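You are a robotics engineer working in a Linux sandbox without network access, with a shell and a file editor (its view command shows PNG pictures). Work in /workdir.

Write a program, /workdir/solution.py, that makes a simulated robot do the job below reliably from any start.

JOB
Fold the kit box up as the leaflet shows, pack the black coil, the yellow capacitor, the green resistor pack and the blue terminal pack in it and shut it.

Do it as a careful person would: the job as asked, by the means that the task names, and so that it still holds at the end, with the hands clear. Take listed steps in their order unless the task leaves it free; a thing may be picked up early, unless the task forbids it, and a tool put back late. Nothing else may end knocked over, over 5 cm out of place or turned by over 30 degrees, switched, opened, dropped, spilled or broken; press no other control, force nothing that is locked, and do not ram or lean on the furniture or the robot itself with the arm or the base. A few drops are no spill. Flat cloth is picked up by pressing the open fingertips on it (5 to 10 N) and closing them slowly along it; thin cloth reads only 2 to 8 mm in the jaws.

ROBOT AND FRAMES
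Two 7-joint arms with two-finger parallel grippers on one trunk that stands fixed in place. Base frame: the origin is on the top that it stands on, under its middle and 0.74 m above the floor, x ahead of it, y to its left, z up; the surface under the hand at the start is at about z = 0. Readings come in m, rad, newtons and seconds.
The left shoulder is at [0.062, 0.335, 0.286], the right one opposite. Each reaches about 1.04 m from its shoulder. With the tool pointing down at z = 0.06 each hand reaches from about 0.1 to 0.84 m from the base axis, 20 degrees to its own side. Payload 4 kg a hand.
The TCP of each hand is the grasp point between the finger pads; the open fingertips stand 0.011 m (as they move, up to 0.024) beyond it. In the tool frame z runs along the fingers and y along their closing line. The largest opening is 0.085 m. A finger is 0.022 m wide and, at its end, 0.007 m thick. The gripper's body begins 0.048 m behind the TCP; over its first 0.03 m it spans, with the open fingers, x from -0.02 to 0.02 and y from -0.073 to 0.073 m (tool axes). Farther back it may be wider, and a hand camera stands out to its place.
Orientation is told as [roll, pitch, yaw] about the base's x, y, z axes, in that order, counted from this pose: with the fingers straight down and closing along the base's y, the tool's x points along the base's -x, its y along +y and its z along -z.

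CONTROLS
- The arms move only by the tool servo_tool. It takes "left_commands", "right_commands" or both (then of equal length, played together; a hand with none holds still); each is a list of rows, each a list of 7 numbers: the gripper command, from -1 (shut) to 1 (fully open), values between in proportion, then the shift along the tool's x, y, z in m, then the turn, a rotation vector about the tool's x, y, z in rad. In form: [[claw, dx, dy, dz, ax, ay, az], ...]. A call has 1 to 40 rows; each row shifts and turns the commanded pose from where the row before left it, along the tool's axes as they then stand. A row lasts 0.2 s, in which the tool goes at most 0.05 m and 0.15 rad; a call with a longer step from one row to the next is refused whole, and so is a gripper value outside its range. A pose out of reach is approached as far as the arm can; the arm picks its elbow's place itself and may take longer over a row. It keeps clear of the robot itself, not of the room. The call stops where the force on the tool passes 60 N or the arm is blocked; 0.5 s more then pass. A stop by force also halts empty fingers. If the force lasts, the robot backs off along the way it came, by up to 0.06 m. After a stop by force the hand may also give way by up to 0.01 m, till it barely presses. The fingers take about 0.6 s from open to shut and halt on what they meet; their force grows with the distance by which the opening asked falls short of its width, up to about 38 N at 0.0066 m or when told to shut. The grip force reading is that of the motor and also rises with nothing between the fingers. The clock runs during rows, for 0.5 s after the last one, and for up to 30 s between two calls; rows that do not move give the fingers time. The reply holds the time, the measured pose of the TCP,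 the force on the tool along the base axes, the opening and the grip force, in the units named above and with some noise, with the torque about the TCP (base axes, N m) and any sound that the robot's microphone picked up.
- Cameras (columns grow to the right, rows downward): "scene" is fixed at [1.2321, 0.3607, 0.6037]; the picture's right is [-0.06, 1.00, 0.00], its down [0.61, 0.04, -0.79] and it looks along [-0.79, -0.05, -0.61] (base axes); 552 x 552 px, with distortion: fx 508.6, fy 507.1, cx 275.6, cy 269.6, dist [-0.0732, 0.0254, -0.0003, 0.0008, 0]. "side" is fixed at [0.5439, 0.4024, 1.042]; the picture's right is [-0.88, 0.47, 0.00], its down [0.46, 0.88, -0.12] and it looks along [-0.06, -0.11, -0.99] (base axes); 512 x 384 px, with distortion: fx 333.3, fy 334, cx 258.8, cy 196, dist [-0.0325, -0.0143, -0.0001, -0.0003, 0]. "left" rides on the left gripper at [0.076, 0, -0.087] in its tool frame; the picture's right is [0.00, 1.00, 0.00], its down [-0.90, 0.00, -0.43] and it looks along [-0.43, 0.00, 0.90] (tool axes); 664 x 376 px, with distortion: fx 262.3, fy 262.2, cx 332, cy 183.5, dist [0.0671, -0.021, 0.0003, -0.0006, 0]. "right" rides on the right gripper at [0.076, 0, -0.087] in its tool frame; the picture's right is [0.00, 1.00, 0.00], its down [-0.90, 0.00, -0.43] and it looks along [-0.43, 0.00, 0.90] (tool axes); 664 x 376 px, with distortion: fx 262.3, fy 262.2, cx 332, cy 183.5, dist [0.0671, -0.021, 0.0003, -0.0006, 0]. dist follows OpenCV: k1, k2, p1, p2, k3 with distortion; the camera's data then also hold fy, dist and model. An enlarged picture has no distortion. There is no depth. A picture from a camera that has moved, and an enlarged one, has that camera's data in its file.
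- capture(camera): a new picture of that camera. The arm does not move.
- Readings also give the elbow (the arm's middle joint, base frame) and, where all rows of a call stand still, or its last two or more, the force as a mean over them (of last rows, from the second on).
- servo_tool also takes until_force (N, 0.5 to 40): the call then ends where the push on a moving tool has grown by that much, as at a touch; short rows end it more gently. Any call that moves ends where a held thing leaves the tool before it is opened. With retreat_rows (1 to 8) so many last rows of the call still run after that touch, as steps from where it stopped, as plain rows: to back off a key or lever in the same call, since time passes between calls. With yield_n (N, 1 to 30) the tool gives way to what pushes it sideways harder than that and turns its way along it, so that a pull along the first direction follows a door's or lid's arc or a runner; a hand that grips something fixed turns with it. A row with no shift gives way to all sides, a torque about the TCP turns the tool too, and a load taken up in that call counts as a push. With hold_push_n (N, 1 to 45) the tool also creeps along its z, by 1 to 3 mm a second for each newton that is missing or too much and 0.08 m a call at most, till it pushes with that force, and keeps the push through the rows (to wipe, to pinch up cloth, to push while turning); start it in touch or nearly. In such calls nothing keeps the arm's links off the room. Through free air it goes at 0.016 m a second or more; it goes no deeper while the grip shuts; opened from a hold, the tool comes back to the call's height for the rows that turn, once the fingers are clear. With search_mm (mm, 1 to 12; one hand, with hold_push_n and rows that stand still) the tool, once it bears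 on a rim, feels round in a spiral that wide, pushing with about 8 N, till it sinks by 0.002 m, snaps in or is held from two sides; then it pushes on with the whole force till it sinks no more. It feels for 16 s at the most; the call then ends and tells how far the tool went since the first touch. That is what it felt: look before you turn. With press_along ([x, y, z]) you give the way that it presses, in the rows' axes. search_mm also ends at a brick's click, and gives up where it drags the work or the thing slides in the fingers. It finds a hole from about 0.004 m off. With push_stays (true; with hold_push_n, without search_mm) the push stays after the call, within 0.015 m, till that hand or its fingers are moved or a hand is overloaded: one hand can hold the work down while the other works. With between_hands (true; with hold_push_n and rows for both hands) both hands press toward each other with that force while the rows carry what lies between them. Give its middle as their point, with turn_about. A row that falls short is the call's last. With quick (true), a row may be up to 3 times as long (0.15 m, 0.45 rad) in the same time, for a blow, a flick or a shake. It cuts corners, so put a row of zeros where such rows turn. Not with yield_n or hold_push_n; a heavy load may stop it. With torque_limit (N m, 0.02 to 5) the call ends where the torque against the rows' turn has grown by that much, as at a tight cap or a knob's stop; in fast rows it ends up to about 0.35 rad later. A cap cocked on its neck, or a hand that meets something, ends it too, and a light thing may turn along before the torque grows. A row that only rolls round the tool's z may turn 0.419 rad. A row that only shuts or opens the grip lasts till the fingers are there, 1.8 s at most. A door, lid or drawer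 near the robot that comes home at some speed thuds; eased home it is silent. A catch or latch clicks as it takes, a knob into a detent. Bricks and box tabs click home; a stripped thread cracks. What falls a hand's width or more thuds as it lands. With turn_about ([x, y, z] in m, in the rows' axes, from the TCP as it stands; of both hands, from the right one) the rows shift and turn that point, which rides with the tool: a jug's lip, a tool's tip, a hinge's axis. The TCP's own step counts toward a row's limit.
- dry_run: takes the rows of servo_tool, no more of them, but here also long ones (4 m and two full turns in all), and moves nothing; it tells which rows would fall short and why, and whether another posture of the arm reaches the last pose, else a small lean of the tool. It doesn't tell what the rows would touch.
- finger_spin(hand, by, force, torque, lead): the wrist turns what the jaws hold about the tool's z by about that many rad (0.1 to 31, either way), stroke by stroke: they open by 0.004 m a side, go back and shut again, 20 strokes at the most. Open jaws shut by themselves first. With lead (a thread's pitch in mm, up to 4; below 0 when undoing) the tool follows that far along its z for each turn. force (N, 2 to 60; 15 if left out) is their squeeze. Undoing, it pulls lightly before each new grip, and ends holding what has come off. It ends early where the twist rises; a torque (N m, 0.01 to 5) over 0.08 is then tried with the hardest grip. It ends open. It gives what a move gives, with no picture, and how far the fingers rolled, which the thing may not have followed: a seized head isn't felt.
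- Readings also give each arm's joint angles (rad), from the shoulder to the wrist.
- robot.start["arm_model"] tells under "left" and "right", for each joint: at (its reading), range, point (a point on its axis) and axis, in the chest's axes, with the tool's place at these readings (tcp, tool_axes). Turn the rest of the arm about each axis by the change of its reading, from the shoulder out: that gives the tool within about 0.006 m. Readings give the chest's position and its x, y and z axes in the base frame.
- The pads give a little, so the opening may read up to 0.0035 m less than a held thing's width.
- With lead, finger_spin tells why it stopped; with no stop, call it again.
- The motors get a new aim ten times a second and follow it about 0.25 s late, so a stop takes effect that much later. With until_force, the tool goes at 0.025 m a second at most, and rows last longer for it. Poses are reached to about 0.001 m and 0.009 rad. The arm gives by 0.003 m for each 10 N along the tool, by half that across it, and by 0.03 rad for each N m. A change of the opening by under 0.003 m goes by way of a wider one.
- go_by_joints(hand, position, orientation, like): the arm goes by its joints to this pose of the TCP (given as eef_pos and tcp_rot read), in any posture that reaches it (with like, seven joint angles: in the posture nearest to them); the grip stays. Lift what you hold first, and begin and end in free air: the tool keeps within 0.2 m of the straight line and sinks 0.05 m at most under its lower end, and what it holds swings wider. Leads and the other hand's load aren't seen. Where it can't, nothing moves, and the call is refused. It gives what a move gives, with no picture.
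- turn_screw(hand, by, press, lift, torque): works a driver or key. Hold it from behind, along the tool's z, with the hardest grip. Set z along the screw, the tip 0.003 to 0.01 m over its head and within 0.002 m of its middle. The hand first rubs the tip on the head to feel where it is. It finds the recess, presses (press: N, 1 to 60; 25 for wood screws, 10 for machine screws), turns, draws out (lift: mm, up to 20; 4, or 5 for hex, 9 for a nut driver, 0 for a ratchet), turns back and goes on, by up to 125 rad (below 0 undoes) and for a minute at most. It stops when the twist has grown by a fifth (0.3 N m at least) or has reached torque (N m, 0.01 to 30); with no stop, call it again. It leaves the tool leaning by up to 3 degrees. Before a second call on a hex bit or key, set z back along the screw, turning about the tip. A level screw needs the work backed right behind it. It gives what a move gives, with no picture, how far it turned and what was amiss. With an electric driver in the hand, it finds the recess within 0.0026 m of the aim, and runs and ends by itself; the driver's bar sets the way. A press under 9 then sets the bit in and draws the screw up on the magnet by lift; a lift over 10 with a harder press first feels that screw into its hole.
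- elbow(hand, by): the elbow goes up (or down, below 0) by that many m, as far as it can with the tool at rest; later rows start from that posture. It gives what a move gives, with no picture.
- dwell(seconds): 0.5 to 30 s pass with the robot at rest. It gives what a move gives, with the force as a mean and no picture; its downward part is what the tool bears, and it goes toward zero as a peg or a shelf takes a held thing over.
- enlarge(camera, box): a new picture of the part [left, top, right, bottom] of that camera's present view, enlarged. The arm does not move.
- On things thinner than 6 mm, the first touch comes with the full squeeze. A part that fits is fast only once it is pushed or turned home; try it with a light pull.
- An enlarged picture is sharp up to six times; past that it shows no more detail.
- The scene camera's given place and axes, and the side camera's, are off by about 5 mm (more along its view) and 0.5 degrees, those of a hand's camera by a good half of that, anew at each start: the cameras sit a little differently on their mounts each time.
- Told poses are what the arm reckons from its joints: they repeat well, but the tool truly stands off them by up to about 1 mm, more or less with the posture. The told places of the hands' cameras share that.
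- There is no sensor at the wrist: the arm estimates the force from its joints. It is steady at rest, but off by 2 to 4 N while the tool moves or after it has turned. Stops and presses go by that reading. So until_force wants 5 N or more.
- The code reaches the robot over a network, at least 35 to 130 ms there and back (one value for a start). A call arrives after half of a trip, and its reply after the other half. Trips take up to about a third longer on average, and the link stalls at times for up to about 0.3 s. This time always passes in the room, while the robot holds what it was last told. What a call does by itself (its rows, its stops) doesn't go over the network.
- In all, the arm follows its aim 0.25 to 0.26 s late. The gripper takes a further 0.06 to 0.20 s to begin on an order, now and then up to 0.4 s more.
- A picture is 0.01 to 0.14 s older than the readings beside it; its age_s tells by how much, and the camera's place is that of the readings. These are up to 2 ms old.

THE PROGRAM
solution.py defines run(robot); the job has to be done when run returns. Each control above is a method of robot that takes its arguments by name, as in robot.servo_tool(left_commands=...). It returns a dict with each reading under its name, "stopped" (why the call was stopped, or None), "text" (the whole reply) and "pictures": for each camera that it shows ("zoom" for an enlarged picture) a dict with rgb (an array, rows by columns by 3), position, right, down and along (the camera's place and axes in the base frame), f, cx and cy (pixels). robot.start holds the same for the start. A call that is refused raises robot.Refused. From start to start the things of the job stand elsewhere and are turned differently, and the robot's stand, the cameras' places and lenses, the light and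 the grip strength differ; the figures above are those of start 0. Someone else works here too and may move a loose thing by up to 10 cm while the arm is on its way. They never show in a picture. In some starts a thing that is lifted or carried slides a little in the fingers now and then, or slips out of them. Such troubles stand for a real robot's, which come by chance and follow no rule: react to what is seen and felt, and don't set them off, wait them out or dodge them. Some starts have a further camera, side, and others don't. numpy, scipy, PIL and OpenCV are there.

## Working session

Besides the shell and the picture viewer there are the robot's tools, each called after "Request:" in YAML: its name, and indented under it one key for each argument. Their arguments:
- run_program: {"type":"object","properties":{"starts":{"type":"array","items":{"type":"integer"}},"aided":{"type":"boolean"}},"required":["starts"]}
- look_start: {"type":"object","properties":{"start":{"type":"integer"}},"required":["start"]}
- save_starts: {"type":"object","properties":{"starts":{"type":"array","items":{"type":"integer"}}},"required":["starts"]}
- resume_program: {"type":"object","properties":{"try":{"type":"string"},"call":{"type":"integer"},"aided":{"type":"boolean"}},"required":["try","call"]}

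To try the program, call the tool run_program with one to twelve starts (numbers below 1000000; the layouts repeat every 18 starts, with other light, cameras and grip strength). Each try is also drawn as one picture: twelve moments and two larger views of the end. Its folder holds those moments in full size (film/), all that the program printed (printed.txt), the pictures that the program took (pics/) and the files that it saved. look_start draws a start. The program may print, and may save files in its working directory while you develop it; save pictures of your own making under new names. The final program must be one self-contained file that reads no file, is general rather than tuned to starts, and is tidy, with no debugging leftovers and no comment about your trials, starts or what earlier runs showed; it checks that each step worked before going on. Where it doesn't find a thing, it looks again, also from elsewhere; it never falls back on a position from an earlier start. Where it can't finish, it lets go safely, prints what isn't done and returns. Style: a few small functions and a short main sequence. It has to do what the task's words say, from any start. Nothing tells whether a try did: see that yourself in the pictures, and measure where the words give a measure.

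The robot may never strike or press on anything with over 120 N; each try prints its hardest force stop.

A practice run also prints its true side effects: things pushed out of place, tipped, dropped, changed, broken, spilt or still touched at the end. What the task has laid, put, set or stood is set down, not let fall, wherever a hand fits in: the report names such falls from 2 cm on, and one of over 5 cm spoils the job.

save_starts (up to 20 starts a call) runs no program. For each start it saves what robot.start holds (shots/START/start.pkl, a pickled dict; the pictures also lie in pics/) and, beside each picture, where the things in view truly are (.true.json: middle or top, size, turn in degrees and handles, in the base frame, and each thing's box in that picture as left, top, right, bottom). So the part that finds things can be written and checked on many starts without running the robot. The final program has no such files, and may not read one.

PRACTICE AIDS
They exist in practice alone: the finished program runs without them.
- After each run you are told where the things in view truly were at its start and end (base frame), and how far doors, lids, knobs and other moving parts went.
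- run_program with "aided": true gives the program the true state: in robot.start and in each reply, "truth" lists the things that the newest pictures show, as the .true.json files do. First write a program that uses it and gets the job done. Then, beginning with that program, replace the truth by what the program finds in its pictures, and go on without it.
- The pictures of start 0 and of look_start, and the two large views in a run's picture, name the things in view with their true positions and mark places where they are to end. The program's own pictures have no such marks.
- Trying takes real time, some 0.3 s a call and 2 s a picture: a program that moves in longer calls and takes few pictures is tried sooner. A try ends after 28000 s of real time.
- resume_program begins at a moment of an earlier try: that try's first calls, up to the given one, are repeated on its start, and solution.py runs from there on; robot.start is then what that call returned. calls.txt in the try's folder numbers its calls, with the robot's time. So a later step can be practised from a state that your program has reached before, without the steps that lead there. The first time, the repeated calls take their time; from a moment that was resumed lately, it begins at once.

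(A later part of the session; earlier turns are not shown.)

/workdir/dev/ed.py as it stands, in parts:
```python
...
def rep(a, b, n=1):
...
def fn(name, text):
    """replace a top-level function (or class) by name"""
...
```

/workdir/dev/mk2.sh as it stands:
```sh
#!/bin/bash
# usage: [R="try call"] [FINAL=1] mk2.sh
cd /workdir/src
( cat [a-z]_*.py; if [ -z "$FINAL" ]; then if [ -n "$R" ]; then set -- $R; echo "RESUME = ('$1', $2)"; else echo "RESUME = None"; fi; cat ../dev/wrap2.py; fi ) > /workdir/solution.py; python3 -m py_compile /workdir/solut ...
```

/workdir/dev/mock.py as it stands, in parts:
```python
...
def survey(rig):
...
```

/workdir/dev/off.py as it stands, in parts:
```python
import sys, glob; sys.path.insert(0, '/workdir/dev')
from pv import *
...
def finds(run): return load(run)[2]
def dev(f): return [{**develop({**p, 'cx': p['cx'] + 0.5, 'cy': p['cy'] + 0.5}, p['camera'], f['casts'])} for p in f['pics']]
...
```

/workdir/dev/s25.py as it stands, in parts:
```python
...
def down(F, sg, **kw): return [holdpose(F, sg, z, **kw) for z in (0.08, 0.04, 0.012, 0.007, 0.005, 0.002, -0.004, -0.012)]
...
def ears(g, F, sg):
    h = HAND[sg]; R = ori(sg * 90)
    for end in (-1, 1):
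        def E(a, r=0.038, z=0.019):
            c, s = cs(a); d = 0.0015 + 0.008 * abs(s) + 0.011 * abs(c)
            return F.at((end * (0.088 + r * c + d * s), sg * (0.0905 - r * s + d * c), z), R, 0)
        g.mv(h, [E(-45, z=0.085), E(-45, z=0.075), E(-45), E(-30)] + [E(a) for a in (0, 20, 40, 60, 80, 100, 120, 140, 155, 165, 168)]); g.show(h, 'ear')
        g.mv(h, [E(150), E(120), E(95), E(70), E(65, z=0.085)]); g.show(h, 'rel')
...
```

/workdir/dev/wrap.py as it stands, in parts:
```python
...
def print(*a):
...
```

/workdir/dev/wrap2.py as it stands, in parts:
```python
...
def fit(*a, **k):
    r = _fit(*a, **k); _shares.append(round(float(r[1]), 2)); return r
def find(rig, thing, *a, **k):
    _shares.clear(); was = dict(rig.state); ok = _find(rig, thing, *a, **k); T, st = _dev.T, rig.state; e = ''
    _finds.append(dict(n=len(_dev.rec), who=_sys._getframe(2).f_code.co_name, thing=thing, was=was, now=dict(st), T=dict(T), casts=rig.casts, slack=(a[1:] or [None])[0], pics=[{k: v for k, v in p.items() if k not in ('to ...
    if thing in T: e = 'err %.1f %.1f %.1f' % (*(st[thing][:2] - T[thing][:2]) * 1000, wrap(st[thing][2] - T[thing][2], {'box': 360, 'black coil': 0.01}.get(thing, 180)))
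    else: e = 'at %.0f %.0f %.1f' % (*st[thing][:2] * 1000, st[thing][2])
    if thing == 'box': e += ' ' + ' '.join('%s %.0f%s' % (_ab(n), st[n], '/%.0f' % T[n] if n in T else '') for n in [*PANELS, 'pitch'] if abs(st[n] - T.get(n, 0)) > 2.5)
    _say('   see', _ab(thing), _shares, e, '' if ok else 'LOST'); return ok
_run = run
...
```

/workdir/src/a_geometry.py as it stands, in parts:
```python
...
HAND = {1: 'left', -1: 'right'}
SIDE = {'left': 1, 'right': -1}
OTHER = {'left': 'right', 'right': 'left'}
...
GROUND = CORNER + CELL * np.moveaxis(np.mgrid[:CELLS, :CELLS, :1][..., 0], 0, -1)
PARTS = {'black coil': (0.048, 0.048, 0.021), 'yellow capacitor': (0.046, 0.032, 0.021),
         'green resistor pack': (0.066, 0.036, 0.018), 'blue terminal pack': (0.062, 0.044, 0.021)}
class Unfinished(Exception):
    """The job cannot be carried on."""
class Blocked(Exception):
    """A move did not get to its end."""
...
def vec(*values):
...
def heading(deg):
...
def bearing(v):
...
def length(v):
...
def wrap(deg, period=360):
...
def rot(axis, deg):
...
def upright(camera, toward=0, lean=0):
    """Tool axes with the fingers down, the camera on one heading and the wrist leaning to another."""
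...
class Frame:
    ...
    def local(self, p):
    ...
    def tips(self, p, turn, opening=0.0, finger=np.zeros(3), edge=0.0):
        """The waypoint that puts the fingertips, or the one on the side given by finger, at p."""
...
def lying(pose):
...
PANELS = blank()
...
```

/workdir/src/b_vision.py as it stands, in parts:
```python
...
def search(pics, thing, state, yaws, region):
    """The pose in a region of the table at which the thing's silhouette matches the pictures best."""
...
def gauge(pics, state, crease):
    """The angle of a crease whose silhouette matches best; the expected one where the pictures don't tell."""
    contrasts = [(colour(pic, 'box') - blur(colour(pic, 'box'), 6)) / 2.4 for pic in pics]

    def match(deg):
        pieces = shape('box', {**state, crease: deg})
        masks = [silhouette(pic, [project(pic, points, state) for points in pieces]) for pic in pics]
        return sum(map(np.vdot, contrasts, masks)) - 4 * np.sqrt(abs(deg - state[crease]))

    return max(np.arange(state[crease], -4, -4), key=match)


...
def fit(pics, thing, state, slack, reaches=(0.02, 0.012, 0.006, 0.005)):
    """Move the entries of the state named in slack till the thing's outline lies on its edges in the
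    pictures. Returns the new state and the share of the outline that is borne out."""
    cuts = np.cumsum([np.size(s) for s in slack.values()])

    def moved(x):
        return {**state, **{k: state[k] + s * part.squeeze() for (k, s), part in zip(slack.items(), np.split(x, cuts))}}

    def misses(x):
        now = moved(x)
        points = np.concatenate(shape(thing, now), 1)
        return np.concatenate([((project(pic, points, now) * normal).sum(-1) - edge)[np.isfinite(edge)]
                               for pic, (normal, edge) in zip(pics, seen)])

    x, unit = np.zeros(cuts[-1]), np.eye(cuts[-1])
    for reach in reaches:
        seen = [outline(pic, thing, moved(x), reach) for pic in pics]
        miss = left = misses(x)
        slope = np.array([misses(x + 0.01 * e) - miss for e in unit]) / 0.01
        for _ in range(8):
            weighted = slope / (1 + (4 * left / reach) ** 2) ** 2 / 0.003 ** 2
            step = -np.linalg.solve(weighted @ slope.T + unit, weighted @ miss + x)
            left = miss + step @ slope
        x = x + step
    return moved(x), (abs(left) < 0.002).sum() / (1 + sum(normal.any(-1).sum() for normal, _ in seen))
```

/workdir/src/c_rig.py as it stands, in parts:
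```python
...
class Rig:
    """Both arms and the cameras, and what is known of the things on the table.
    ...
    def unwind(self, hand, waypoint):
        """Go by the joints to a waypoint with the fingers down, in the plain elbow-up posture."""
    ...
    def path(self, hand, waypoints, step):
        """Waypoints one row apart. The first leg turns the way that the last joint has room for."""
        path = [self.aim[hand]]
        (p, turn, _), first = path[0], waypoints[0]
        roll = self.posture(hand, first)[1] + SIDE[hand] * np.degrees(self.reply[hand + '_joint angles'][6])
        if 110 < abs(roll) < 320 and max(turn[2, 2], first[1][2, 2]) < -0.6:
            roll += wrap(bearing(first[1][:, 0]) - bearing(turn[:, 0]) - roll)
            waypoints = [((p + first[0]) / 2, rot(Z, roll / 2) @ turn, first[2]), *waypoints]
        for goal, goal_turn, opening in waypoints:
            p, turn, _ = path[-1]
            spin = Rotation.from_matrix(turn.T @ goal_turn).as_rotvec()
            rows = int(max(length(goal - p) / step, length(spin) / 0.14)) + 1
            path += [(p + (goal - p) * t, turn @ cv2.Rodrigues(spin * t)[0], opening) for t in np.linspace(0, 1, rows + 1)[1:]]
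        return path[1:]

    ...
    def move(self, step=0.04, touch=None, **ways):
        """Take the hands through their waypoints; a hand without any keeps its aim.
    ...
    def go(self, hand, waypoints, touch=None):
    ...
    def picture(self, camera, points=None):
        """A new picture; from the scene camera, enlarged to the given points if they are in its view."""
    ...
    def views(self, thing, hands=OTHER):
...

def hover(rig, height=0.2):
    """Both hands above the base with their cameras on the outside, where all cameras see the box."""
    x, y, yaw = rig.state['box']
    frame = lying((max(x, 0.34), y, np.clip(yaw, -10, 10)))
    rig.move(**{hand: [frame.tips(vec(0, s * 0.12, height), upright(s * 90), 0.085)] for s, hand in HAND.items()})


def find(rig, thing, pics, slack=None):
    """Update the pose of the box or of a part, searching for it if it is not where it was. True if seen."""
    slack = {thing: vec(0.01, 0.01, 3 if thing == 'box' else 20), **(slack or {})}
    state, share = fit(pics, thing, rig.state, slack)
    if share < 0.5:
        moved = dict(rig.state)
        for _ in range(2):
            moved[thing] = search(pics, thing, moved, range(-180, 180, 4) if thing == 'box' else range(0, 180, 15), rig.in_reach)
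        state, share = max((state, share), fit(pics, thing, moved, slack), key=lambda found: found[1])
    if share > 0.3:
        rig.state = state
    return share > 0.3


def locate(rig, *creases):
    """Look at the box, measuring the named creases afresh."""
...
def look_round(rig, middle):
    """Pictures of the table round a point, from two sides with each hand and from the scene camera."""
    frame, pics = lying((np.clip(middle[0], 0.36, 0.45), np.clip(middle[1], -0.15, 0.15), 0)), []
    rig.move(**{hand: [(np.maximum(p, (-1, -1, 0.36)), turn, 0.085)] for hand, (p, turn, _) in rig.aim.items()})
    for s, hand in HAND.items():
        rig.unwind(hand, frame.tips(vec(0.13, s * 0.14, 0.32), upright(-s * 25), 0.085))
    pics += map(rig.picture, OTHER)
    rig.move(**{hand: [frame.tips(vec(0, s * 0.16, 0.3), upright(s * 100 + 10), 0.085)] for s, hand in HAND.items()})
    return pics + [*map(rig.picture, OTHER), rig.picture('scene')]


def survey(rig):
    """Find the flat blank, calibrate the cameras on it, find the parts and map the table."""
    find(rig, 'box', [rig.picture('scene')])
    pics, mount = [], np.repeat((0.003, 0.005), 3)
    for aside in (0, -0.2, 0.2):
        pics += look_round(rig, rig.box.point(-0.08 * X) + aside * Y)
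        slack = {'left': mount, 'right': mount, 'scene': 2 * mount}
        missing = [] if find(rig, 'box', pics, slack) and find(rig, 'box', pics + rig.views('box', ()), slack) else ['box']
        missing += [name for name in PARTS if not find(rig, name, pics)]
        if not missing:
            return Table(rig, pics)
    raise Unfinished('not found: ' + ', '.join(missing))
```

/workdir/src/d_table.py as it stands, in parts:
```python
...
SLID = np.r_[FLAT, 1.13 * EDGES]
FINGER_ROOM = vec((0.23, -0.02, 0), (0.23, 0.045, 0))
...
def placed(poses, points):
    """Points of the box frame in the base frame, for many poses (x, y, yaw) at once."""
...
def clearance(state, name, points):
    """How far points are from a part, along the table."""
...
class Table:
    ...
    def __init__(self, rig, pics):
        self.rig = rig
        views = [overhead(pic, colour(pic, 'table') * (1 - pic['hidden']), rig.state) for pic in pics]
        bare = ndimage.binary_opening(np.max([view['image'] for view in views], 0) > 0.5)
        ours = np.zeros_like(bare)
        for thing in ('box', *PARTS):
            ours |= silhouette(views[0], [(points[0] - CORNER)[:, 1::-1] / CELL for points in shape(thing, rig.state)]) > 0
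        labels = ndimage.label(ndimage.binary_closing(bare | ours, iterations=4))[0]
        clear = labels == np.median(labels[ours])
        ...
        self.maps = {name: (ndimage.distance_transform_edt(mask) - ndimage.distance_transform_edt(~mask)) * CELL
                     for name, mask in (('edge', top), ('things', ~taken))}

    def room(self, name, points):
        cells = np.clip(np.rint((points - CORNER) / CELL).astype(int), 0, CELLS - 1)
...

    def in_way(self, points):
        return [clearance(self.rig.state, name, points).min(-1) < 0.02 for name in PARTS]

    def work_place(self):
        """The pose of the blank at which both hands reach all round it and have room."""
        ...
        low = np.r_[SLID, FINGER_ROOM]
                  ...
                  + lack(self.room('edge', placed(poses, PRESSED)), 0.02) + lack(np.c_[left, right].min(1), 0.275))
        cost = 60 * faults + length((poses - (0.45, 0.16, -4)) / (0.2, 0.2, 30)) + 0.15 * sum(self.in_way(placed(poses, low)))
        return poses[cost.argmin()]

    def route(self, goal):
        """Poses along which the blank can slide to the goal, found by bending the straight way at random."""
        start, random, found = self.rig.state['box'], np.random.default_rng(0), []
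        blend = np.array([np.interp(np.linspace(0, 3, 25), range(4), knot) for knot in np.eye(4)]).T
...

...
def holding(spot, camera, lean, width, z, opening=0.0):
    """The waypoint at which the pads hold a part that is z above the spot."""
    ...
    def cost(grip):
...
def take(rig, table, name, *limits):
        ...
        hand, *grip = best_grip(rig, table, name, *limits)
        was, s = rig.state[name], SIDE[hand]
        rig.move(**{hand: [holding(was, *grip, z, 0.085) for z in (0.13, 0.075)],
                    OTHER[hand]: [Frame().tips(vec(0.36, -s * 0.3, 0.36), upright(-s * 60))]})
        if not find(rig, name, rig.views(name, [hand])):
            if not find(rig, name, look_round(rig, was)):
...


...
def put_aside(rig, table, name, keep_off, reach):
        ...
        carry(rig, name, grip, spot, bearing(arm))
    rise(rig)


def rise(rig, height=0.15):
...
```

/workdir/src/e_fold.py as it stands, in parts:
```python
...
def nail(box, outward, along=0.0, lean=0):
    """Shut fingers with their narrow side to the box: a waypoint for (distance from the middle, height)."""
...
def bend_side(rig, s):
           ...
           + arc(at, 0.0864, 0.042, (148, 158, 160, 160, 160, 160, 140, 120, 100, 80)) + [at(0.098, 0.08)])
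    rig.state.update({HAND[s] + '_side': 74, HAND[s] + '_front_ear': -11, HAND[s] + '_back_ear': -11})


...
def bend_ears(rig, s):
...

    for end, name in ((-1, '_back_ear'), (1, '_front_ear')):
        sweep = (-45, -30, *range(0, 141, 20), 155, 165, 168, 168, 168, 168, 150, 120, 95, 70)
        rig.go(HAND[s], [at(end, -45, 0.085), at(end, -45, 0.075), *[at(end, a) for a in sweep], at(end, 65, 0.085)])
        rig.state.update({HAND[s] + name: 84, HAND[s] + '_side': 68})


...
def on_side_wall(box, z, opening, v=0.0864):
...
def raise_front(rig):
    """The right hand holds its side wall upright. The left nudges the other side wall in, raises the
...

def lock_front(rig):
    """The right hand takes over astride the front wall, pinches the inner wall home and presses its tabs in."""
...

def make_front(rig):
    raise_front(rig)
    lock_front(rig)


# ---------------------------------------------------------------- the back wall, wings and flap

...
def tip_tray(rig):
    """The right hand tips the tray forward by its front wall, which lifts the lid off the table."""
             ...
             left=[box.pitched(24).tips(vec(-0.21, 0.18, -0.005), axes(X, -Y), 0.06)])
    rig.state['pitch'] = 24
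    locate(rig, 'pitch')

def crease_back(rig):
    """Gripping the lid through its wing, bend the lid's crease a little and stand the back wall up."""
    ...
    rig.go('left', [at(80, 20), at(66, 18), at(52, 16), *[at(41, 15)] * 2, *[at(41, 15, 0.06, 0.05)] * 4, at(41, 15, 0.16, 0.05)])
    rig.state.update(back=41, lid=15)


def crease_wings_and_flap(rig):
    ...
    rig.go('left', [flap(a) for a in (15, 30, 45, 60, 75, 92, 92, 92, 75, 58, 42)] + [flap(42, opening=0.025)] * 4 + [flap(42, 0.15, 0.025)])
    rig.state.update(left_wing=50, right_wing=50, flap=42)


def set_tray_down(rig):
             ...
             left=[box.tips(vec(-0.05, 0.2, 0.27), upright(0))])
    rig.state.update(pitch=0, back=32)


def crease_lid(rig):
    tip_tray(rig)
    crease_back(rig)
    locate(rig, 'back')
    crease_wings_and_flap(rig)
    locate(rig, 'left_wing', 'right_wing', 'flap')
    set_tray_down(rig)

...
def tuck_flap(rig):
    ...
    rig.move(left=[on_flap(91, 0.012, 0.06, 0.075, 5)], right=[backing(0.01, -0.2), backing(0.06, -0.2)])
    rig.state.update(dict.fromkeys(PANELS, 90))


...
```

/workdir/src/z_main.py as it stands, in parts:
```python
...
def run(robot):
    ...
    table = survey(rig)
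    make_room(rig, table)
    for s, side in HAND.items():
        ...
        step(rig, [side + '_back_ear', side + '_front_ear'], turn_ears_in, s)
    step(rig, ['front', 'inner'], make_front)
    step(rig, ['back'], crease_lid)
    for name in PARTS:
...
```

```bash
cd /workdir/src; PYTHONPATH=../dev python3 - <<'E'
from ed import *
rep("""    return moved(x), (abs(left) < 0.002).sum() / (1 + sum(normal.any(-1).sum() for normal, _ in seen))""",
"""    hits = np.split(abs(left) < 0.0025, np.cumsum([np.isfinite(edge).sum() for _, edge in seen]))
    return moved(x), [hit.sum() / (8 + normal.any(-1).sum()) for hit, (normal, _) in zip(hits, seen)]""")
rep("Returns the new state and the share of the outline that is borne out.", "Returns the new state and the share of the outline that each picture bears out.")
fn('find', '''
def find(rig, thing, pics, slack=None):
    """Update the pose of the box or of a part, searching for it if it is not where it was. True if seen."""
    turn, yaws, rate = (3, range(-180, 180, 4), np.mean) if thing == 'box' else (20, range(0, 180, 15), max)
    slack = {thing: vec(0.01, 0.01, turn), **(slack or {})}
    state, shares = fit(pics, thing, rig.state, slack)
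    if rate(shares) < 0.55:
        moved = dict(rig.state)
        for _ in range(2):
            moved[thing] = search(pics, thing, moved, yaws, rig.in_reach)
        state, shares = max((state, shares), fit(pics, thing, moved, slack), key=lambda found: sum(found[1]))
    if rate(shares) > 0.3:
        rig.state = state
    return rate(shares) > 0.3
''')
E
cd ..; sed -i 's/_shares.append(round(float(r\[1\]), 2))/_shares.append(" ".join("%d" % (100 * x) for x in r[1]))/' dev/wrap2.py; sed -i "s/_ab(thing), _shares, e/_ab(thing), '[%s]' % '; '.join(_shares), e/" dev/wrap2.py
cat > tmp/c3.py <<'E'
import sys; sys.path.insert(0,'/workdir/dev')
from off import *
import off, types
rng=np.random.default_rng(1); REACH=(GROUND[..., 0] > -0.1) & np.any([length(GROUND - s) < 0.97 for s in (vec(.062,.335,.286),vec(.062,-.335,.286))], 0)
S=[]; f0=off.fit
def ff(*a,**k): r=f0(*a,**k); S.append(r[1]); return r
off.fit=ff
for run in sys.argv[1:]:
  for f in finds(run):
    th=f['thing']
    if th not in f['T'] or len(f['pics']) in (1,6) or f['n']<14: continue
    P=dev(f); d=heading(rng.uniform(0,360))*rng.uniform(.015,.1)+Z*rng.uniform(-15,15); rate=np.mean if th=='box' else max
    rig=types.SimpleNamespace(state={**f['was'],th:f['now'][th]+d},in_reach=REACH); S.clear(); ok=off.find(rig,th,P,f['slack'])
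    e=(rig.state[th]-f['T'][th][:3]); e[2]=wrap(e[2],180 if th!='box' else 360)*(th!='black coil'); s='%s:%d %s d%.0f %s e%.0f,%.0f,%.0f'%(run[4:],f['n'],th[:3],length(d[:2])*1000,'/'.join('%d'%(100*rate(x)) for x in S),*e*(1000,1000,1))
    if th!='box':
        rig=types.SimpleNamespace(state={**f['was'],th:f['now'][th]+0.07*Y},in_reach=REACH&(length((GROUND-f['now'][th])[...,:2])>0.07)); S.clear(); off.find(rig,th,P); s+=' fp%d'%(100*max(S[-1]))
    print(s+('' if ok else ' LOST'), end=' | ')
E
time python3 tmp/c3.py 036_17 036_5
```

```text
17:15 box d96 2/83 e1,0,0 | 17:19 bla d42 2/33 e-60,-30,-0 fp28 | 17:28 box d50 21/84 e1,0,0 | 17:37 box d79 23/86 e1,1,0 | 17:42 box d82 13/66 e0,1,0 | 17:50 box d26 63 e-3,2,0 | 17:50 box d37 83 e1,2,0 | 17:54 box d56 13/73 e0,2,0 | 17:62 box d77 21/81 e1,2,0 | 17:62 box d29 9/81 e1,2,0 | 17:66 box d25 69 e1,2,0 | 17:73 box d67 10/82 e0,1,-0 | 17:73 box d60 32/83 e0,1,-0 | 17:77 box d70 13/70 e0,-0,-0 | 17:84 box d37 13/79 e1,1,-0 | 17:84 box d58 32/79 e1,1,-0 | 17:89 box d85 7/71 e-1,1,-0 | 17:104 box d31 17/85 e-0,2,0 | 17:104 box d22 85 e-0,2,0 | 17:109 box d90 3/54 e2,-0,-0 | 17:109 box d16 55 e2,0,-0 | 17:116 box d86 17/76 e0,1,0 | 17:116 box d69 18/76 e0,1,0 | 17:126 box d28 22/77 e-1,2,-0 | 17:126 box d51 15/77 e-0,2,-0 | 17:131 box d72 23/90 e-1,2,-0 | 17:131 box d90 3/91 e-1,2,-0 | 17:134 bla d80 0/21 e-4,81,0 fp9 LOST | 5:15 box d20 76 e3,-0,0 | 5:19 bla d47 2/63 e-1,-1,0 fp0 | 5:22 bla d30 23/59 e-1,-1,0 fp6 | 5:28 box d37 36/75 e3,-0,0 | 5:32 gre d69 2/75 e-0,-0,-3 fp11 | 5:41 box d71 6/76 e3,-0,0 | 5:50 box d69 3/77 e1,-2,0 | 5:59 box d61 5/71 e3,-2,0 | 5:64 box d36 28/59 e2,-2,0 | 5:72 box d37 36/79 e3,-0,0 | 5:72 box d26 79 e3,-0,0 | 5:76 box d72 6/60 e2,-0,0 | 5:84 box d86 3/80 e3,-0,0 | 5:84 box d53 4/80 e3,-0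,0 | 5:88 box d32 62 e3,-1,0 | 5:95 box d42 34/76 e4,-2,0 | 5:95 box d81 8/76 e4,-2,0 | 5:99 box d66 6/63 e3,-1,0 | 5:106 box d58 13/76 e3,-1,0 | 5:106 box d33 11/76 e3,-1,0 | 5:111 box d82 16/54 e0,-1,0 | 5:125 box d60 13/69 e4,-1,1 | 5:125 box d49 27/80 e4,-1,1 | 5:130 box d26 9/7 e69,-25,7 LOST | 5:130 box d48 18/59 e1,-0,1 | 
real	0m54.855s
user	0m54.173s
sys	0m0.211s
```

```bash
cd /workdir/src; PYTHONPATH=../dev python3 - <<'E'
from ed import *
rep("""    rig.move(**{hand: [(np.maximum(p, (-1, -1, 0.36)), turn, 0.085)] for hand, (p, turn, _) in rig.aim.items()})
    for s, hand in HAND.items():
        rig.unwind(""", """    rise(rig)
    for s, hand in HAND.items():
        rig.unwind(""")
rep("""    find(rig, 'box', [rig.picture('scene')])
    pics, mount""", """    find(rig, 'box', [rig.picture('scene')])
    rise(rig, 0.36)
    pics, mount""")
fn('make_room', '''
def drag(rig, poses):
    """Draw the box along the poses by its left side wall."""
    def at(pose, z, opening):
        return lying(pose).tips(vec(0, 0.088, z), upright(0), opening)

    first, last = poses[0], poses[-1]
    rig.move(left=[at(first, z, 0.045) for z in (0.09, 0.09, 0.03)] + [at(first, 0.03, 0)] * 5, right=[parked('right')])
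    rig.go('left', [at(pose, 0.03, 0) for pose in poses[::3]] + [at(last, z, 0.045) for z in (0.03, 0.03, 0.03, 0.03, 0.09)])
    rig.state['box'] = last


def make_room(rig, table):
    """Bring the box to where it can be folded, first putting aside the parts that are in its way."""
    flat = rig.state['left_side'] < 30
    needed = SLID[SLID[:, 0] < 0.09] if rig.state['front'] > 60 else np.r_[SLID, FINGER_ROOM]
    for _ in range(14):
        pics, outside = [rig.picture('scene')], [name for name in PARTS if not inside(rig, name)]
        for name in outside:
            find(rig, name, pics)
        there = length(placed(table.goal, needed) - placed(rig.state['box'], needed)).max() < (0.022 if flat else 0.06)
        way = rig.state['box'][None] if there else table.route()
        swept = placed(way, needed).reshape(-1, 3)
        blocking = [name for name in outside if clearance(rig.state, name, swept).min() < (0.012 if there else 0.02)]
        if blocking:
            attempt(rig, put_aside, table, blocking[0], swept, 0.82)
        elif there:
            return
        elif flat:
            attempt(rig, slide, table, way)
        else:
            attempt(rig, drag, way)
        locate(rig)
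    raise Unfinished('there is no room to work on the box')
''')
rep("""    def route(self, goal):""", """    def route(self):""")
rep("start, random, found = self.rig.state['box'], np.random.default_rng(0), []", "start, goal, random, found = self.rig.state['box'], self.goal, np.random.default_rng(0), []")
rep("""for name, mask in (('edge', top), ('things', ~taken))}
""", """for name, mask in (('edge', top), ('things', ~taken))}
        self.goal = self.work_place()
""")
rep("""    def in_way(self, points):
        return [clearance(self.rig.state, name, points).min(-1) < 0.02 for name in PARTS]

""", "")
rep("""        cost = 60 * faults + length((poses - (0.45, 0.16, -4)) / (0.2, 0.2, 30)) + 0.15 * sum(self.in_way(placed(poses, low)))
        return poses[cost.argmin()]""", """        in_way = sum(clearance(self.rig.state, name, placed(poses, low)).min(1) < 0.02 for name in PARTS)
        return poses[np.argmin(60 * faults + length((poses - (0.45, 0.16, -4)) / (0.2, 0.2, 30)) + 0.15 * in_way)]""")
rep("""        was, s = rig.state[name], SIDE[hand]
        rig.move(**{hand: [holding(was, *grip, z, 0.085) for z in (0.13, 0.075)],
                    OTHER[hand]: [Frame().tips(vec(0.36, -s * 0.3, 0.36), upright(-s * 60))]})
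""", """        was = rig.state[name]
        rig.move(**{hand: [holding(was, *grip, z, 0.085) for z in (0.13, 0.075)], OTHER[hand]: [parked(OTHER[hand])]})
""")
fn('rise', ''); fn('inside', '')
rep("""def hover(rig, height=0.2):""", '''def parked(hand):
    return Frame().tips(vec(0.36, SIDE[hand] * 0.3, 0.36), upright(SIDE[hand] * 60), 0.085)


def rise(rig, height=0.15):
    """Open the fingers a little and lift both hands straight up."""
    now = {hand: (p, turn, rig.opening(hand) + 0.015) for hand, (p, turn, _) in rig.aim.items()}
    rig.move(**{hand: [w] * 4 + [(np.maximum(w[0], (-1, -1, height)), *w[1:])] for hand, w in now.items()})


def attempt(rig, action, *arguments):
    """Carry out an action, letting go if it is blocked, and bring the hands back above the box."""
    try:
        action(rig, *arguments)
        hover(rig)
    except Blocked as reason:
        print(f'{action.__name__} was broken off: {reason}')
        find(rig, 'box', look_round(rig, rig.box.origin))
        hover(rig)


def inside(rig, name):
    return rig.state['front'] > 60 and abs(rig.box.local(rig.state[name])[:2]).max() < 0.08


def hover(rig, height=0.2):''')
fn('locate', '''
def locate(rig, **expected):
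    """Look at the box. Returns the creases that stand well short of their expected angles."""
    rig.state.update(expected)
    slack = {name: 4 for name in [*PANELS, 'pitch'] if abs(rig.state[name]) > 3}
    pics = rig.views('box')
    if not find(rig, 'box', pics, slack) and not find(rig, 'box', [rig.picture('scene')], slack):
        raise Blocked('the box is not in sight')
    for name in expected:
        rig.state[name] = gauge(pics, rig.state, name)
    return [name for name, deg in expected.items() if rig.state[name] < deg - 22]
''')
rep("np.arange(state[crease], -4, -4)", "np.arange(state[crease], min(state[crease], 0) - 4, -4)")
rep("    rig.state.update({HAND[s] + '_side': 74, HAND[s] + '_front_ear': -11, HAND[s] + '_back_ear': -11})\n", "")
rep("        rig.state.update({HAND[s] + name: 84, HAND[s] + '_side': 68})\n", "")
rep("for end, name in ((-1, '_back_ear'), (1, '_front_ear')):", "for end in (-1, 1):")
fn('lock_front', '''
def roll_inner_wall(rig):
    """The right hand takes over astride the front wall and wipes the inner wall down."""
    box, at = rig.box, nail(rig.box, 0, 0.04, 10)

    def astride(*ways):
        return [box.tips(vec(u, -52, z) / 1000, rot(Y, tilt) @ upright(-90, -90, lean), opening / 1000, X)
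                for u, z, opening, tilt, lean in ways]

    rig.go('right', [on_side_wall(box, 0.024, 0), *[on_side_wall(box, 0.025, 0.042)] * 3, on_side_wall(box, 0.085, 0.042, 0.09)]
           + [box.tips(vec(0, -0.1, 0.09), upright(-90, -90, 20), 0.042)]
           + astride((98, 75, 42, 10, 20), *[(97, 60, 42, 10, 20)] * 3, *[(96, 46, 42, 10, 20)] * 2))
    rig.go('left', [at(0.066, 0.06), at(0.07, 0.075), nail(box, 0, 0.11, 10)(0.075, 0.1)])
    rig.go('right', astride((97, 42, 42, 10, 14), (99, 37, 40, 6, 8), (99, 31, 36, 2, 2), (98, 26, 34, 0, 0), (97, 22, 32, 0, 0),
                            (96, 17, 31, 0, 0), (95, 12, 30, 0, 0), (95, 6, 29, 0, 0)))


def lock_tabs(rig):
    """Pinch the inner wall home, with both hands if one is too weak, and press on it till its tabs click in."""
    def over(hand, *ways):
        turn = upright(-90) if hand == 'right' else upright(90, 90, 12)
        rig.go(hand, [rig.box.tips(vec(u, SIDE[hand] * 51, z) / 1000, turn, opening / 1000)
                      for u, z, opening, rows in ways for _ in range(rows)])

    clicks = rig.clicks
    for depth in (37, 35, 33):
        over('right', (83, 6, 20, 2), (86, 6, 12, 2), (88, 6, 0, 5))
        if rig.opening('right') > 0.0105:
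            rig.go('left', [rig.box.tips(vec(0.088, 0.09, 0.1), upright(90, 90, 12), 0.038)])
            over('left', (88, 70, 38, 2), (88, 8, 38, 1), (88, 8, 0, 8), (88, 8, 30, 4), (88, 80, 30, 1))
        if rig.opening('right') < 0.0105:
            over('right', (88, 7, 30, 4), (88, 66, 30, 2), (87, 66, 0, 4), (87, 55, 0, 1), (86, 46, 0, 1), (84, depth, 0, 2))
            over('right', (87, 55, 0, 1), (88, 80, 0, 1))
            if rig.clicks > clicks:
                return
            over('right', (85, 70, 40, 4), (82, 30, 40, 1))
        over('right', (81, 6, 29, 4))
    raise Unfinished('the tabs of the inner wall did not click in')
''')
fn('make_front', '''
def make_front(rig):
    raise_front(rig)
    roll_inner_wall(rig)
    lock_tabs(rig)
''')
rep("""    rig.state['pitch'] = 24
    locate(rig, 'pitch')""", """    locate(rig, pitch=24)
    if rig.state['pitch'] < 15:
        raise Blocked('the tray did not tip')""")
rep("    rig.state.update(back=41, lid=15)\n", "    locate(rig, back=40, lid=14)\n")
rep("    rig.state.update(left_wing=50, right_wing=50, flap=42)\n", "")
rep("    rig.state.update(pitch=0, back=32)\n", "    rig.state['pitch'] = 0\n")
fn('crease_lid', '''
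def crease_lid(rig):
    tip_tray(rig)
    crease_back(rig)
    crease_wings_and_flap(rig)
    set_tray_down(rig)
''')
rep("    rig.state.update(dict.fromkeys(PANELS, 90))\n", "")
open('z_main.py','w').write('''
# ---------------------------------------------------------------- the job

def fold(rig, table, action, angles, *arguments):
    """Do one step of the leaflet, and again if its creases do not then stand at about the given angles."""
    for _ in range(3):
        make_room(rig, table)
        attempt(rig, action, *arguments)
        short = locate(rig, **angles)
        if not short:
            return
    raise Unfinished('not folded: ' + ', '.join(short))


def pack_all(rig, table):
    for name in PARTS:
        for _ in range(6):
            attempt(rig, pack, table, name)
            locate(rig)
            if not find(rig, name, rig.views(name)):
                find(rig, name, look_round(rig, rig.state[name]))
            if inside(rig, name):
                break
        else:
            raise Unfinished(f'the {name} is not in the box')


def run(robot):
    rig = Rig(robot)
    table = survey(rig)
    hover(rig)
    locate(rig)
    for s, side in HAND.items():
        fold(rig, table, raise_side, {side + '_side': 74, side + '_front_ear': -11, side + '_back_ear': -11}, s)
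    for s, side in HAND.items():
        fold(rig, table, turn_ears_in, {side + '_side': 68, side + '_front_ear': 84, side + '_back_ear': 84}, s)
    fold(rig, table, make_front, dict(left_side=89, right_side=89, front=90, top=82, inner=98))
    fold(rig, table, crease_lid, dict(back=32, lid=14, left_wing=52, right_wing=52, flap=42))
    pack_all(rig, table)
    fold(rig, table, shut, dict(back=90, lid=90, left_wing=88, right_wing=88, flap=88))
''')
E
cd ..; python3 dev/mock.py 3 9; dev/mk2.sh
```

```text
3  goal [ 0.45  0.19 -4.  ] green l -17/0 [0.645 0.   ] slid [ 0.45  0.19 -4.  ] black l -3/0 [0.429 0.235] yello l 13/15 [0.431 0.168] green l -34/0 [0.5  0.17] blue  l 13/0 [0.5   0.238] 
    361 s, 109 calls, 101 pics, cpu 17; set_tray_dow left j6 113, hover hands overlap 31, hover right j6 118
9  goal [0.46 0.21 0.  ] black l -16/15 [0.72 0.09] yello l 53/0 [0.735 0.33 ] slid [0.46 0.21 0.  ] black l -23/0 [0.432 0.241] yello l -2/0 [0.433 0.173] green l -96/0 [0.501 0.173] blue  l -40/15 [0.502 0.241] 
    387 s, 116 calls, 107 pics, cpu 18; slide right leaflet overlap -11, tip_tray right leaflet overlap -12, crease_back right leaflet overlap -12, crease_wings right leaflet overlap -12, crease_wings left j6 113, set_tray_dow left j6 115, hover hands overlap 31, hover right j6 122
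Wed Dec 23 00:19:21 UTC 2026
```

```bash
cd /workdir/src; PYTHONPATH=../dev python3 - <<'E'
from ed import *
rep("rot(Z, roll / 2) @ turn, first[2])", "upright(bearing(turn[:, 0]) + roll / 2), first[2])")
E
cd ..; python3 dev/mock.py 3; dev/mk2.sh
```

```text
3  goal [ 0.45  0.19 -4.  ] green l -17/0 [0.645 0.   ] slid [ 0.45  0.19 -4.  ] black l -3/0 [0.429 0.235] yello l 13/15 [0.431 0.168] green l -34/0 [0.5  0.17] blue  l 13/0 [0.5   0.238] 
    361 s, 109 calls, 101 pics, cpu 18; set_tray_dow left j6 113
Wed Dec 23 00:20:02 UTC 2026
```

Request:
run_program:
  starts: [2,3,5,9]
  aided: true

```text
start 2: the program ran to its end; ended at 410 s after 230 calls; force stops 0; side effects: none; picture: runs/037_start2/film.png
truly, at the start (base frame, m): kit box middle [0.536, 0.144, 0.002], turned 69.0 degrees; black coil middle [0.73, 0.288, 0.011], turned -51.0 degrees; kit box inside top [0.535, 0.144, 0.003], turned 69.0 degrees; yellow capacitor middle [0.875, 0.283, 0.011], turned -164.0 degrees; green resistor pack middle [0.86, 0.196, 0.009], turned 43.0 degrees; blue terminal pack middle [0.75, -0.039, 0.011], turned -109.0 degrees; leaflet middle [0.354, -0.155, 0.133], turned 161.0 degrees; kit box right back ear middle [0.467, 0.29, 0.002], turned to 0.0 degrees (shut 90.0, open 0.0); kit box right lid wing middle [0.355, 0.321, 0.002], turned to 0.0 degrees (shut 90.0, open 0.0); kit box left back ear middle [0.388, 0.08, 0.002], turned to 0.0 degrees (shut 90.0, open 0.0); kit box left side middle [0.497, 0.039, 0.002], turned to 0.0 degrees (shut 90.0, open 0.0); kit box right side middle [0.576, 0.249, 0.002], turned to 0.0 degrees (shut 90.0, open 0.0); kit box left lid wing middle [0.283, 0.131, 0.002], turned to 0.0 degrees (shut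 90.0, open 0.0); kit box back wall middle [0.427, 0.185, 0.002], turned to -0.0 degrees (shut 90.0, open 0.0); kit box lid middle [0.322, 0.225, 0.002], turned to 0.0 degrees (shut 90.0, open 0.0); kit box left front ear middle [0.607, -0.003, 0.002], turned to -0.0 degrees (shut 90.0, open 0.0)
truly, at the end (base frame, m): kit box middle [0.454, 0.162, 0.002], turned 88.0 degrees; black coil middle [0.422, 0.195, 0.014], turned -98.0 degrees; kit box inside top [0.453, 0.162, 0.003], turned 88.0 degrees; yellow capacitor middle [0.422, 0.129, 0.014], turned -136.0 degrees; green resistor pack middle [0.49, 0.127, 0.012], turned -46.0 degrees; blue terminal pack middle [0.491, 0.192, 0.014], turned -46.0 degrees; kit box left lid wing middle [0.448, 0.079, 0.032], turned to 87.8 degrees (shut 90.0, open 0.0); kit box right lid wing middle [0.453, 0.245, 0.032], turned to 87.8 degrees (shut 90.0, open 0.0); kit box left side middle [0.452, 0.075, 0.027], turned to 89.3 degrees (shut 90.0, open 0.0); kit box right side middle [0.457, 0.249, 0.027], turned to 89.3 degrees (shut 90.0, open 0.0); kit box lid middle [0.447, 0.162, 0.052], turned to 92.5 degrees (shut 90.0, open 0.0); kit box left back ear middle [0.364, 0.106, 0.027], turned to 89.8 degrees (shut 90.0, open 0.0); kit box left front ear middle [0.541, 0.102, 0.027], turned to 89.6 degrees (shut 90.0, open 0.0); kit box right back ear middle [0.368, 0.222, 0.027], turned to 89.8 degrees (shut 90.0, open 0.0); kit box right front ear middle [0.544, 0.217, 0.027], turned to 89.6 degrees (shut 90.0, open 0.0); kit box wall top middle [0.543, 0.159, 0.053], turned to 82.8 degrees (shut 90.0, open 0.0)
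truly, parts that move: kit box right back ear turns from 90 (shut) to 0 (open) degrees: 0 at the start, -11.9 to 90.1 on the way, 89.8 at the end; kit box right lid wing turns from 90 (shut) to 0 (open) degrees: 0 at the start, -0.3 to 100.2 on the way, 87.8 at the end; kit box left back ear turns from 90 (shut) to 0 (open) degrees: 0 at the start, -10.4 to 90 on the way, 89.8 at the end; kit box left side turns from 90 (shut) to 0 (open) degrees: 0 at the start, 0 to 90.3 on the way, 89.3 at the end; kit box right side turns from 90 (shut) to 0 (open) degrees: 0 at the start, 0 to 89.8 on the way, 89.3 at the end; kit box left lid wing turns from 90 (shut) to 0 (open) degrees: 0 at the start, 0 to 108.2 on the way, 87.8 at the end; kit box back wall turns from 90 (shut) to 0 (open) degrees: -0 at the start, -6.4 to 90.5 on the way, 87.6 at the end; kit box lid turns from 90 (shut) to 0 (open) degrees: 0 at the start, -0.1 to 92.5 on the way, 92.5 at the end

start 3: the program ran to its end; ended at 424 s after 235 calls; force stops 0; side effects: none; picture: runs/037_start3/film.png
truly, at the start (base frame, m): kit box middle [0.424, 0.256, 0.002], turned 94.0 degrees; black coil middle [0.76, 0.326, 0.011], turned 74.0 degrees; kit box inside top [0.423, 0.256, 0.003], turned 94.0 degrees; yellow capacitor middle [0.835, 0.236, 0.011], turned 94.0 degrees; green resistor pack middle [0.581, 0.018, 0.009], turned 162.0 degrees; blue terminal pack middle [0.763, 0.163, 0.011], turned 13.0 degrees; leaflet middle [0.366, -0.174, 0.133], turned -165.0 degrees; kit box left side middle [0.433, 0.144, 0.002], turned to 0.0 degrees (shut 90.0, open 0.0); kit box right front ear middle [0.533, 0.376, 0.002], turned to -0.0 degrees (shut 90.0, open 0.0); kit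 box right side middle [0.416, 0.368, 0.002], turned to 0.0 degrees (shut 90.0, open 0.0); kit box left front ear middle [0.55, 0.153, 0.002], turned to -0.0 degrees (shut 90.0, open 0.0); kit box left back ear middle [0.316, 0.135, 0.002], turned to 0.0 degrees (shut 90.0, open 0.0); kit box right back ear middle [0.299, 0.359, 0.002], turned to 0.0 degrees (shut 90.0, open 0.0); kit box front wall middle [0.541, 0.265, 0.002], turned to -0.0 degrees (shut 90.0, open 0.0); kit box wall top middle [0.57, 0.267, 0.002], turned to -0.0 degrees (shut 90.0, open 0.0); kit box inner wall middle [0.598, 0.269, 0.002], turned to 0.0 degrees (shut 90.0, open 0.0)
truly, at the end (base frame, m): kit box middle [0.455, 0.192, 0.002], turned 88.0 degrees; black coil middle [0.421, 0.228, 0.014], turned 27.0 degrees; kit box inside top [0.453, 0.192, 0.003], turned 88.0 degrees; yellow capacitor middle [0.419, 0.16, 0.014], turned 133.0 degrees; green resistor pack middle [0.488, 0.156, 0.012], turned 133.0 degrees; blue terminal pack middle [0.49, 0.225, 0.022], turned 43.0 degrees; kit box left lid wing middle [0.447, 0.109, 0.033], turned to 87.8 degrees (shut 90.0, open 0.0); kit box right lid wing middle [0.455, 0.275, 0.033], turned to 87.8 degrees (shut 90.0, open 0.0); kit box left side middle [0.451, 0.105, 0.027], turned to 89.2 degrees (shut 90.0, open 0.0); kit box right side middle [0.458, 0.279, 0.027], turned to 89.2 degrees (shut 90.0, open 0.0); kit box lid middle [0.448, 0.192, 0.053], turned to 92.3 degrees (shut 90.0, open 0.0); kit box left back ear middle [0.364, 0.137, 0.027], turned to 89.6 degrees (shut 90.0, open 0.0); kit box right back ear middle [0.369, 0.254, 0.027], turned to 89.6 degrees (shut 90.0, open 0.0); kit box right front ear middle [0.545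, 0.245, 0.027], turned to 89.6 degrees (shut 90.0, open 0.0); kit box left front ear middle [0.541, 0.13, 0.027], turned to 89.6 degrees (shut 90.0, open 0.0); kit box wall top middle [0.543, 0.188, 0.053], turned to 84.0 degrees (shut 90.0, open 0.0)
truly, parts that move: kit box left side turns from 90 (shut) to 0 (open) degrees: 0 at the start, -0.1 to 90.3 on the way, 89.2 at the end; kit box right front ear turns from 90 (shut) to 0 (open) degrees: -0 at the start, -11.7 to 111.8 on the way, 89.6 at the end; kit box right side turns from 90 (shut) to 0 (open) degrees: 0 at the start, 0 to 90 on the way, 89.2 at the end; kit box left front ear turns from 90 (shut) to 0 (open) degrees: -0 at the start, -10.4 to 109 on the way, 89.6 at the end; kit box left back ear turns from 90 (shut) to 0 (open) degrees: 0 at the start, -10.4 to 90 on the way, 89.6 at the end; kit box right back ear turns from 90 (shut) to 0 (open) degrees: 0 at the start, -11.7 to 90.1 on the way, 89.6 at the end; kit box front wall turns from 90 (shut) to 0 (open) degrees: -0 at the start, -0 to 91.2 on the way, 89.5 at the end; kit box wall top turns from 90 (shut) to 0 (open) degrees: -0 at the start, -0 to 97 on the way, 84 at the end

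start 5: the program ran to its end; ended at 454 s after 256 calls; force stops 0; side effects: none; picture: runs/037_start5/film.png
truly, at the start (base frame, m): kit box middle [0.507, 0.277, 0.002], turned 87.0 degrees; black coil middle [0.75, 0.239, 0.011], turned -98.0 degrees; kit box inside top [0.505, 0.277, 0.003], turned 87.0 degrees; yellow capacitor middle [0.824, 0.111, 0.011], turned 104.0 degrees; green resistor pack middle [0.676, 0.087, 0.009], turned 18.0 degrees; blue terminal pack middle [0.706, -0.032, 0.011], turned -65.0 degrees; kit box right side middle [0.513, 0.389, 0.002], turned to -0.0 degrees (shut 90.0, open 0.0); leaflet middle [0.362, -0.141, 0.133], turned 162.0 degrees; kit box right back ear middle [0.397, 0.395, 0.002], turned to 0.0 degrees (shut 90.0, open 0.0); kit box back wall middle [0.39, 0.283, 0.002], turned to -0.0 degrees (shut 90.0, open 0.0); kit box right front ear middle [0.631, 0.382, 0.002], turned to -0.0 degrees (shut 90.0, open 0.0); kit box front wall middle [0.624, 0.27, 0.002], turned to -0.0 degrees (shut 90.0, open 0.0); kit box wall top middle [0.653, 0.269, 0.002], turned to -0.0 degrees (shut 90.0, open 0.0); kit box left side middle [0.501, 0.165, 0.002], turned to 0.0 degrees (shut 90.0, open 0.0); kit box inner wall middle [0.681, 0.267, 0.002], turned to -0.0 degrees (shut 90.0, open 0.0); kit box right lid wing middle [0.281, 0.392, 0.002], turned to 0.0 degrees (shut 90.0, open 0.0)
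truly, at the end (base frame, m): kit box middle [0.465, 0.174, 0.002], turned 85.0 degrees; black coil middle [0.437, 0.209, 0.014], turned -128.0 degrees; kit box inside top [0.464, 0.174, 0.003], turned 85.0 degrees; yellow capacitor middle [0.429, 0.143, 0.014], turned -140.0 degrees; green resistor pack middle [0.497, 0.135, 0.012], turned -50.0 degrees; blue terminal pack middle [0.506, 0.203, 0.022], turned 40.0 degrees; kit box left lid wing middle [0.455, 0.092, 0.032], turned to 87.8 degrees (shut 90.0, open 0.0); kit box right lid wing middle [0.47, 0.256, 0.032], turned to 87.8 degrees (shut 90.0, open 0.0); kit box left side middle [0.457, 0.087, 0.027], turned to 89.3 degrees (shut 90.0, open 0.0); kit box right side middle [0.473, 0.26, 0.027], turned to 89.3 degrees (shut 90.0, open 0.0); kit box lid middle [0.459, 0.174, 0.052], turned to 91.8 degrees (shut 90.0, open 0.0); kit box left back ear middle [0.372, 0.124, 0.027], turned to 89.5 degrees (shut 90.0, open 0.0); kit box right back ear middle [0.383, 0.24, 0.027], turned to 89.5 degrees (shut 90.0, open 0.0); kit box left front ear middle [0.548, 0.108, 0.027], turned to 89.6 degrees (shut 90.0, open 0.0); kit box right front ear middle [0.559, 0.223, 0.027], turned to 89.6 degrees (shut 90.0, open 0.0); kit box wall top middle [0.553, 0.165, 0.053], turned to 83.1 degrees (shut 90.0, open 0.0)
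truly, parts that move: kit box right side turns from 90 (shut) to 0 (open) degrees: -0 at the start, -0 to 90 on the way, 89.3 at the end; kit box right back ear turns from 90 (shut) to 0 (open) degrees: 0 at the start, -11.8 to 90.1 on the way, 89.5 at the end; kit box back wall turns from 90 (shut) to 0 (open) degrees: -0 at the start, -6.7 to 90.5 on the way, 88.6 at the end; kit box right front ear turns from 90 (shut) to 0 (open) degrees: -0 at the start, -11.8 to 112.5 on the way, 89.6 at the end; kit box front wall turns from 90 (shut) to 0 (open) degrees: -0 at the start, -0 to 91.2 on the way, 89.5 at the end; kit box wall top turns from 90 (shut) to 0 (open) degrees: -0 at the start, -0 to 97 on the way, 83.1 at the end; kit box left side turns from 90 (shut) to 0 (open) degrees: 0 at the start, 0 to 90.3 on the way, 89.3 at the end; kit box inner wall turns from 90 (shut) to 0 (open) degrees: -0 at the start, -0 to 108.2 on the way, 96 at the end

start 9: the program ran to its end; ended at 443 s after 244 calls; force stops 0; side effects: none; picture: runs/037_start9/film.png
truly, at the start (base frame, m): kit box middle [0.309, 0.172, 0.002], turned 78.0 degrees; black coil middle [0.683, 0.205, 0.011], turned 141.0 degrees; kit box inside top [0.307, 0.172, 0.003], turned 78.0 degrees; yellow capacitor middle [0.596, 0.213, 0.011], turned 49.0 degrees; green resistor pack middle [0.788, 0.245, 0.009], turned 19.0 degrees; blue terminal pack middle [0.797, 0.158, 0.011], turned 137.0 degrees; leaflet middle [0.403, -0.103, 0.133], turned 179.0 degrees; kit box left front ear middle [0.401, 0.038, 0.002], turned to -0.0 degrees (shut 90.0, open 0.0); kit box left side middle [0.286, 0.062, 0.002], turned to 0.0 degrees (shut 90.0, open 0.0); kit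 box right front ear middle [0.447, 0.257, 0.002], turned to -0.0 degrees (shut 90.0, open 0.0); kit box right side middle [0.332, 0.281, 0.002], turned to 0.0 degrees (shut 90.0, open 0.0); kit box front wall middle [0.424, 0.147, 0.002], turned to -0.0 degrees (shut 90.0, open 0.0); kit box wall top middle [0.452, 0.141, 0.002], turned to -0.0 degrees (shut 90.0, open 0.0); kit box inner wall middle [0.48, 0.135, 0.002], turned to 0.0 degrees (shut 90.0, open 0.0); kit box left back ear middle [0.172, 0.086, 0.002], turned to 0.0 degrees (shut 90.0, open 0.0); kit box right back ear middle [0.218, 0.305, 0.002], turned to 0.0 degrees (shut 90.0, open 0.0)
truly, at the end (base frame, m): kit box middle [0.459, 0.218, 0.002], turned 91.0 degrees; black coil middle [0.426, 0.249, 0.014], turned 105.0 degrees; kit box inside top [0.458, 0.218, 0.003], turned 91.0 degrees; yellow capacitor middle [0.429, 0.184, 0.014], turned 46.0 degrees; green resistor pack middle [0.494, 0.181, 0.012], turned -43.0 degrees; blue terminal pack middle [0.495, 0.249, 0.014], turned -133.0 degrees; kit box left lid wing middle [0.457, 0.135, 0.033], turned to 87.8 degrees (shut 90.0, open 0.0); kit box right lid wing middle [0.455, 0.3, 0.033], turned to 87.8 degrees (shut 90.0, open 0.0); kit box left side middle [0.461, 0.131, 0.027], turned to 89.2 degrees (shut 90.0, open 0.0); kit box right side middle [0.458, 0.305, 0.027], turned to 89.2 degrees (shut 90.0, open 0.0); kit box lid middle [0.452, 0.218, 0.053], turned to 92.1 degrees (shut 90.0, open 0.0); kit box left back ear middle [0.372, 0.158, 0.027], turned to 89.7 degrees (shut 90.0, open 0.0); kit box right front ear middle [0.547, 0.277, 0.027], turned to 89.6 degrees (shut 90.0, open 0.0); kit box left front ear middle [0.549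, 0.162, 0.027], turned to 89.6 degrees (shut 90.0, open 0.0); kit box right back ear middle [0.37, 0.275, 0.027], turned to 89.7 degrees (shut 90.0, open 0.0); kit box wall top middle [0.548, 0.219, 0.053], turned to 82.3 degrees (shut 90.0, open 0.0)
truly, parts that move: kit box left front ear turns from 90 (shut) to 0 (open) degrees: -0 at the start, -11.2 to 100.8 on the way, 89.6 at the end; kit box left side turns from 90 (shut) to 0 (open) degrees: 0 at the start, 0 to 90.5 on the way, 89.2 at the end; kit box right front ear turns from 90 (shut) to 0 (open) degrees: -0 at the start, -10.9 to 115.5 on the way, 89.6 at the end; kit box right side turns from 90 (shut) to 0 (open) degrees: 0 at the start, 0 to 89.4 on the way, 89.2 at the end; kit box front wall turns from 90 (shut) to 0 (open) degrees: -0 at the start, -0 to 90.9 on the way, 89.5 at the end; kit box wall top turns from 90 (shut) to 0 (open) degrees: -0 at the start, -0 to 90.8 on the way, 82.3 at the end; kit box inner wall turns from 90 (shut) to 0 (open) degrees: 0 at the start, 0 to 108.3 on the way, 96.9 at the end; kit box left back ear turns from 90 (shut) to 0 (open) degrees: 0 at the start, -11.2 to 89.7 on the way, 89.7 at the end
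```

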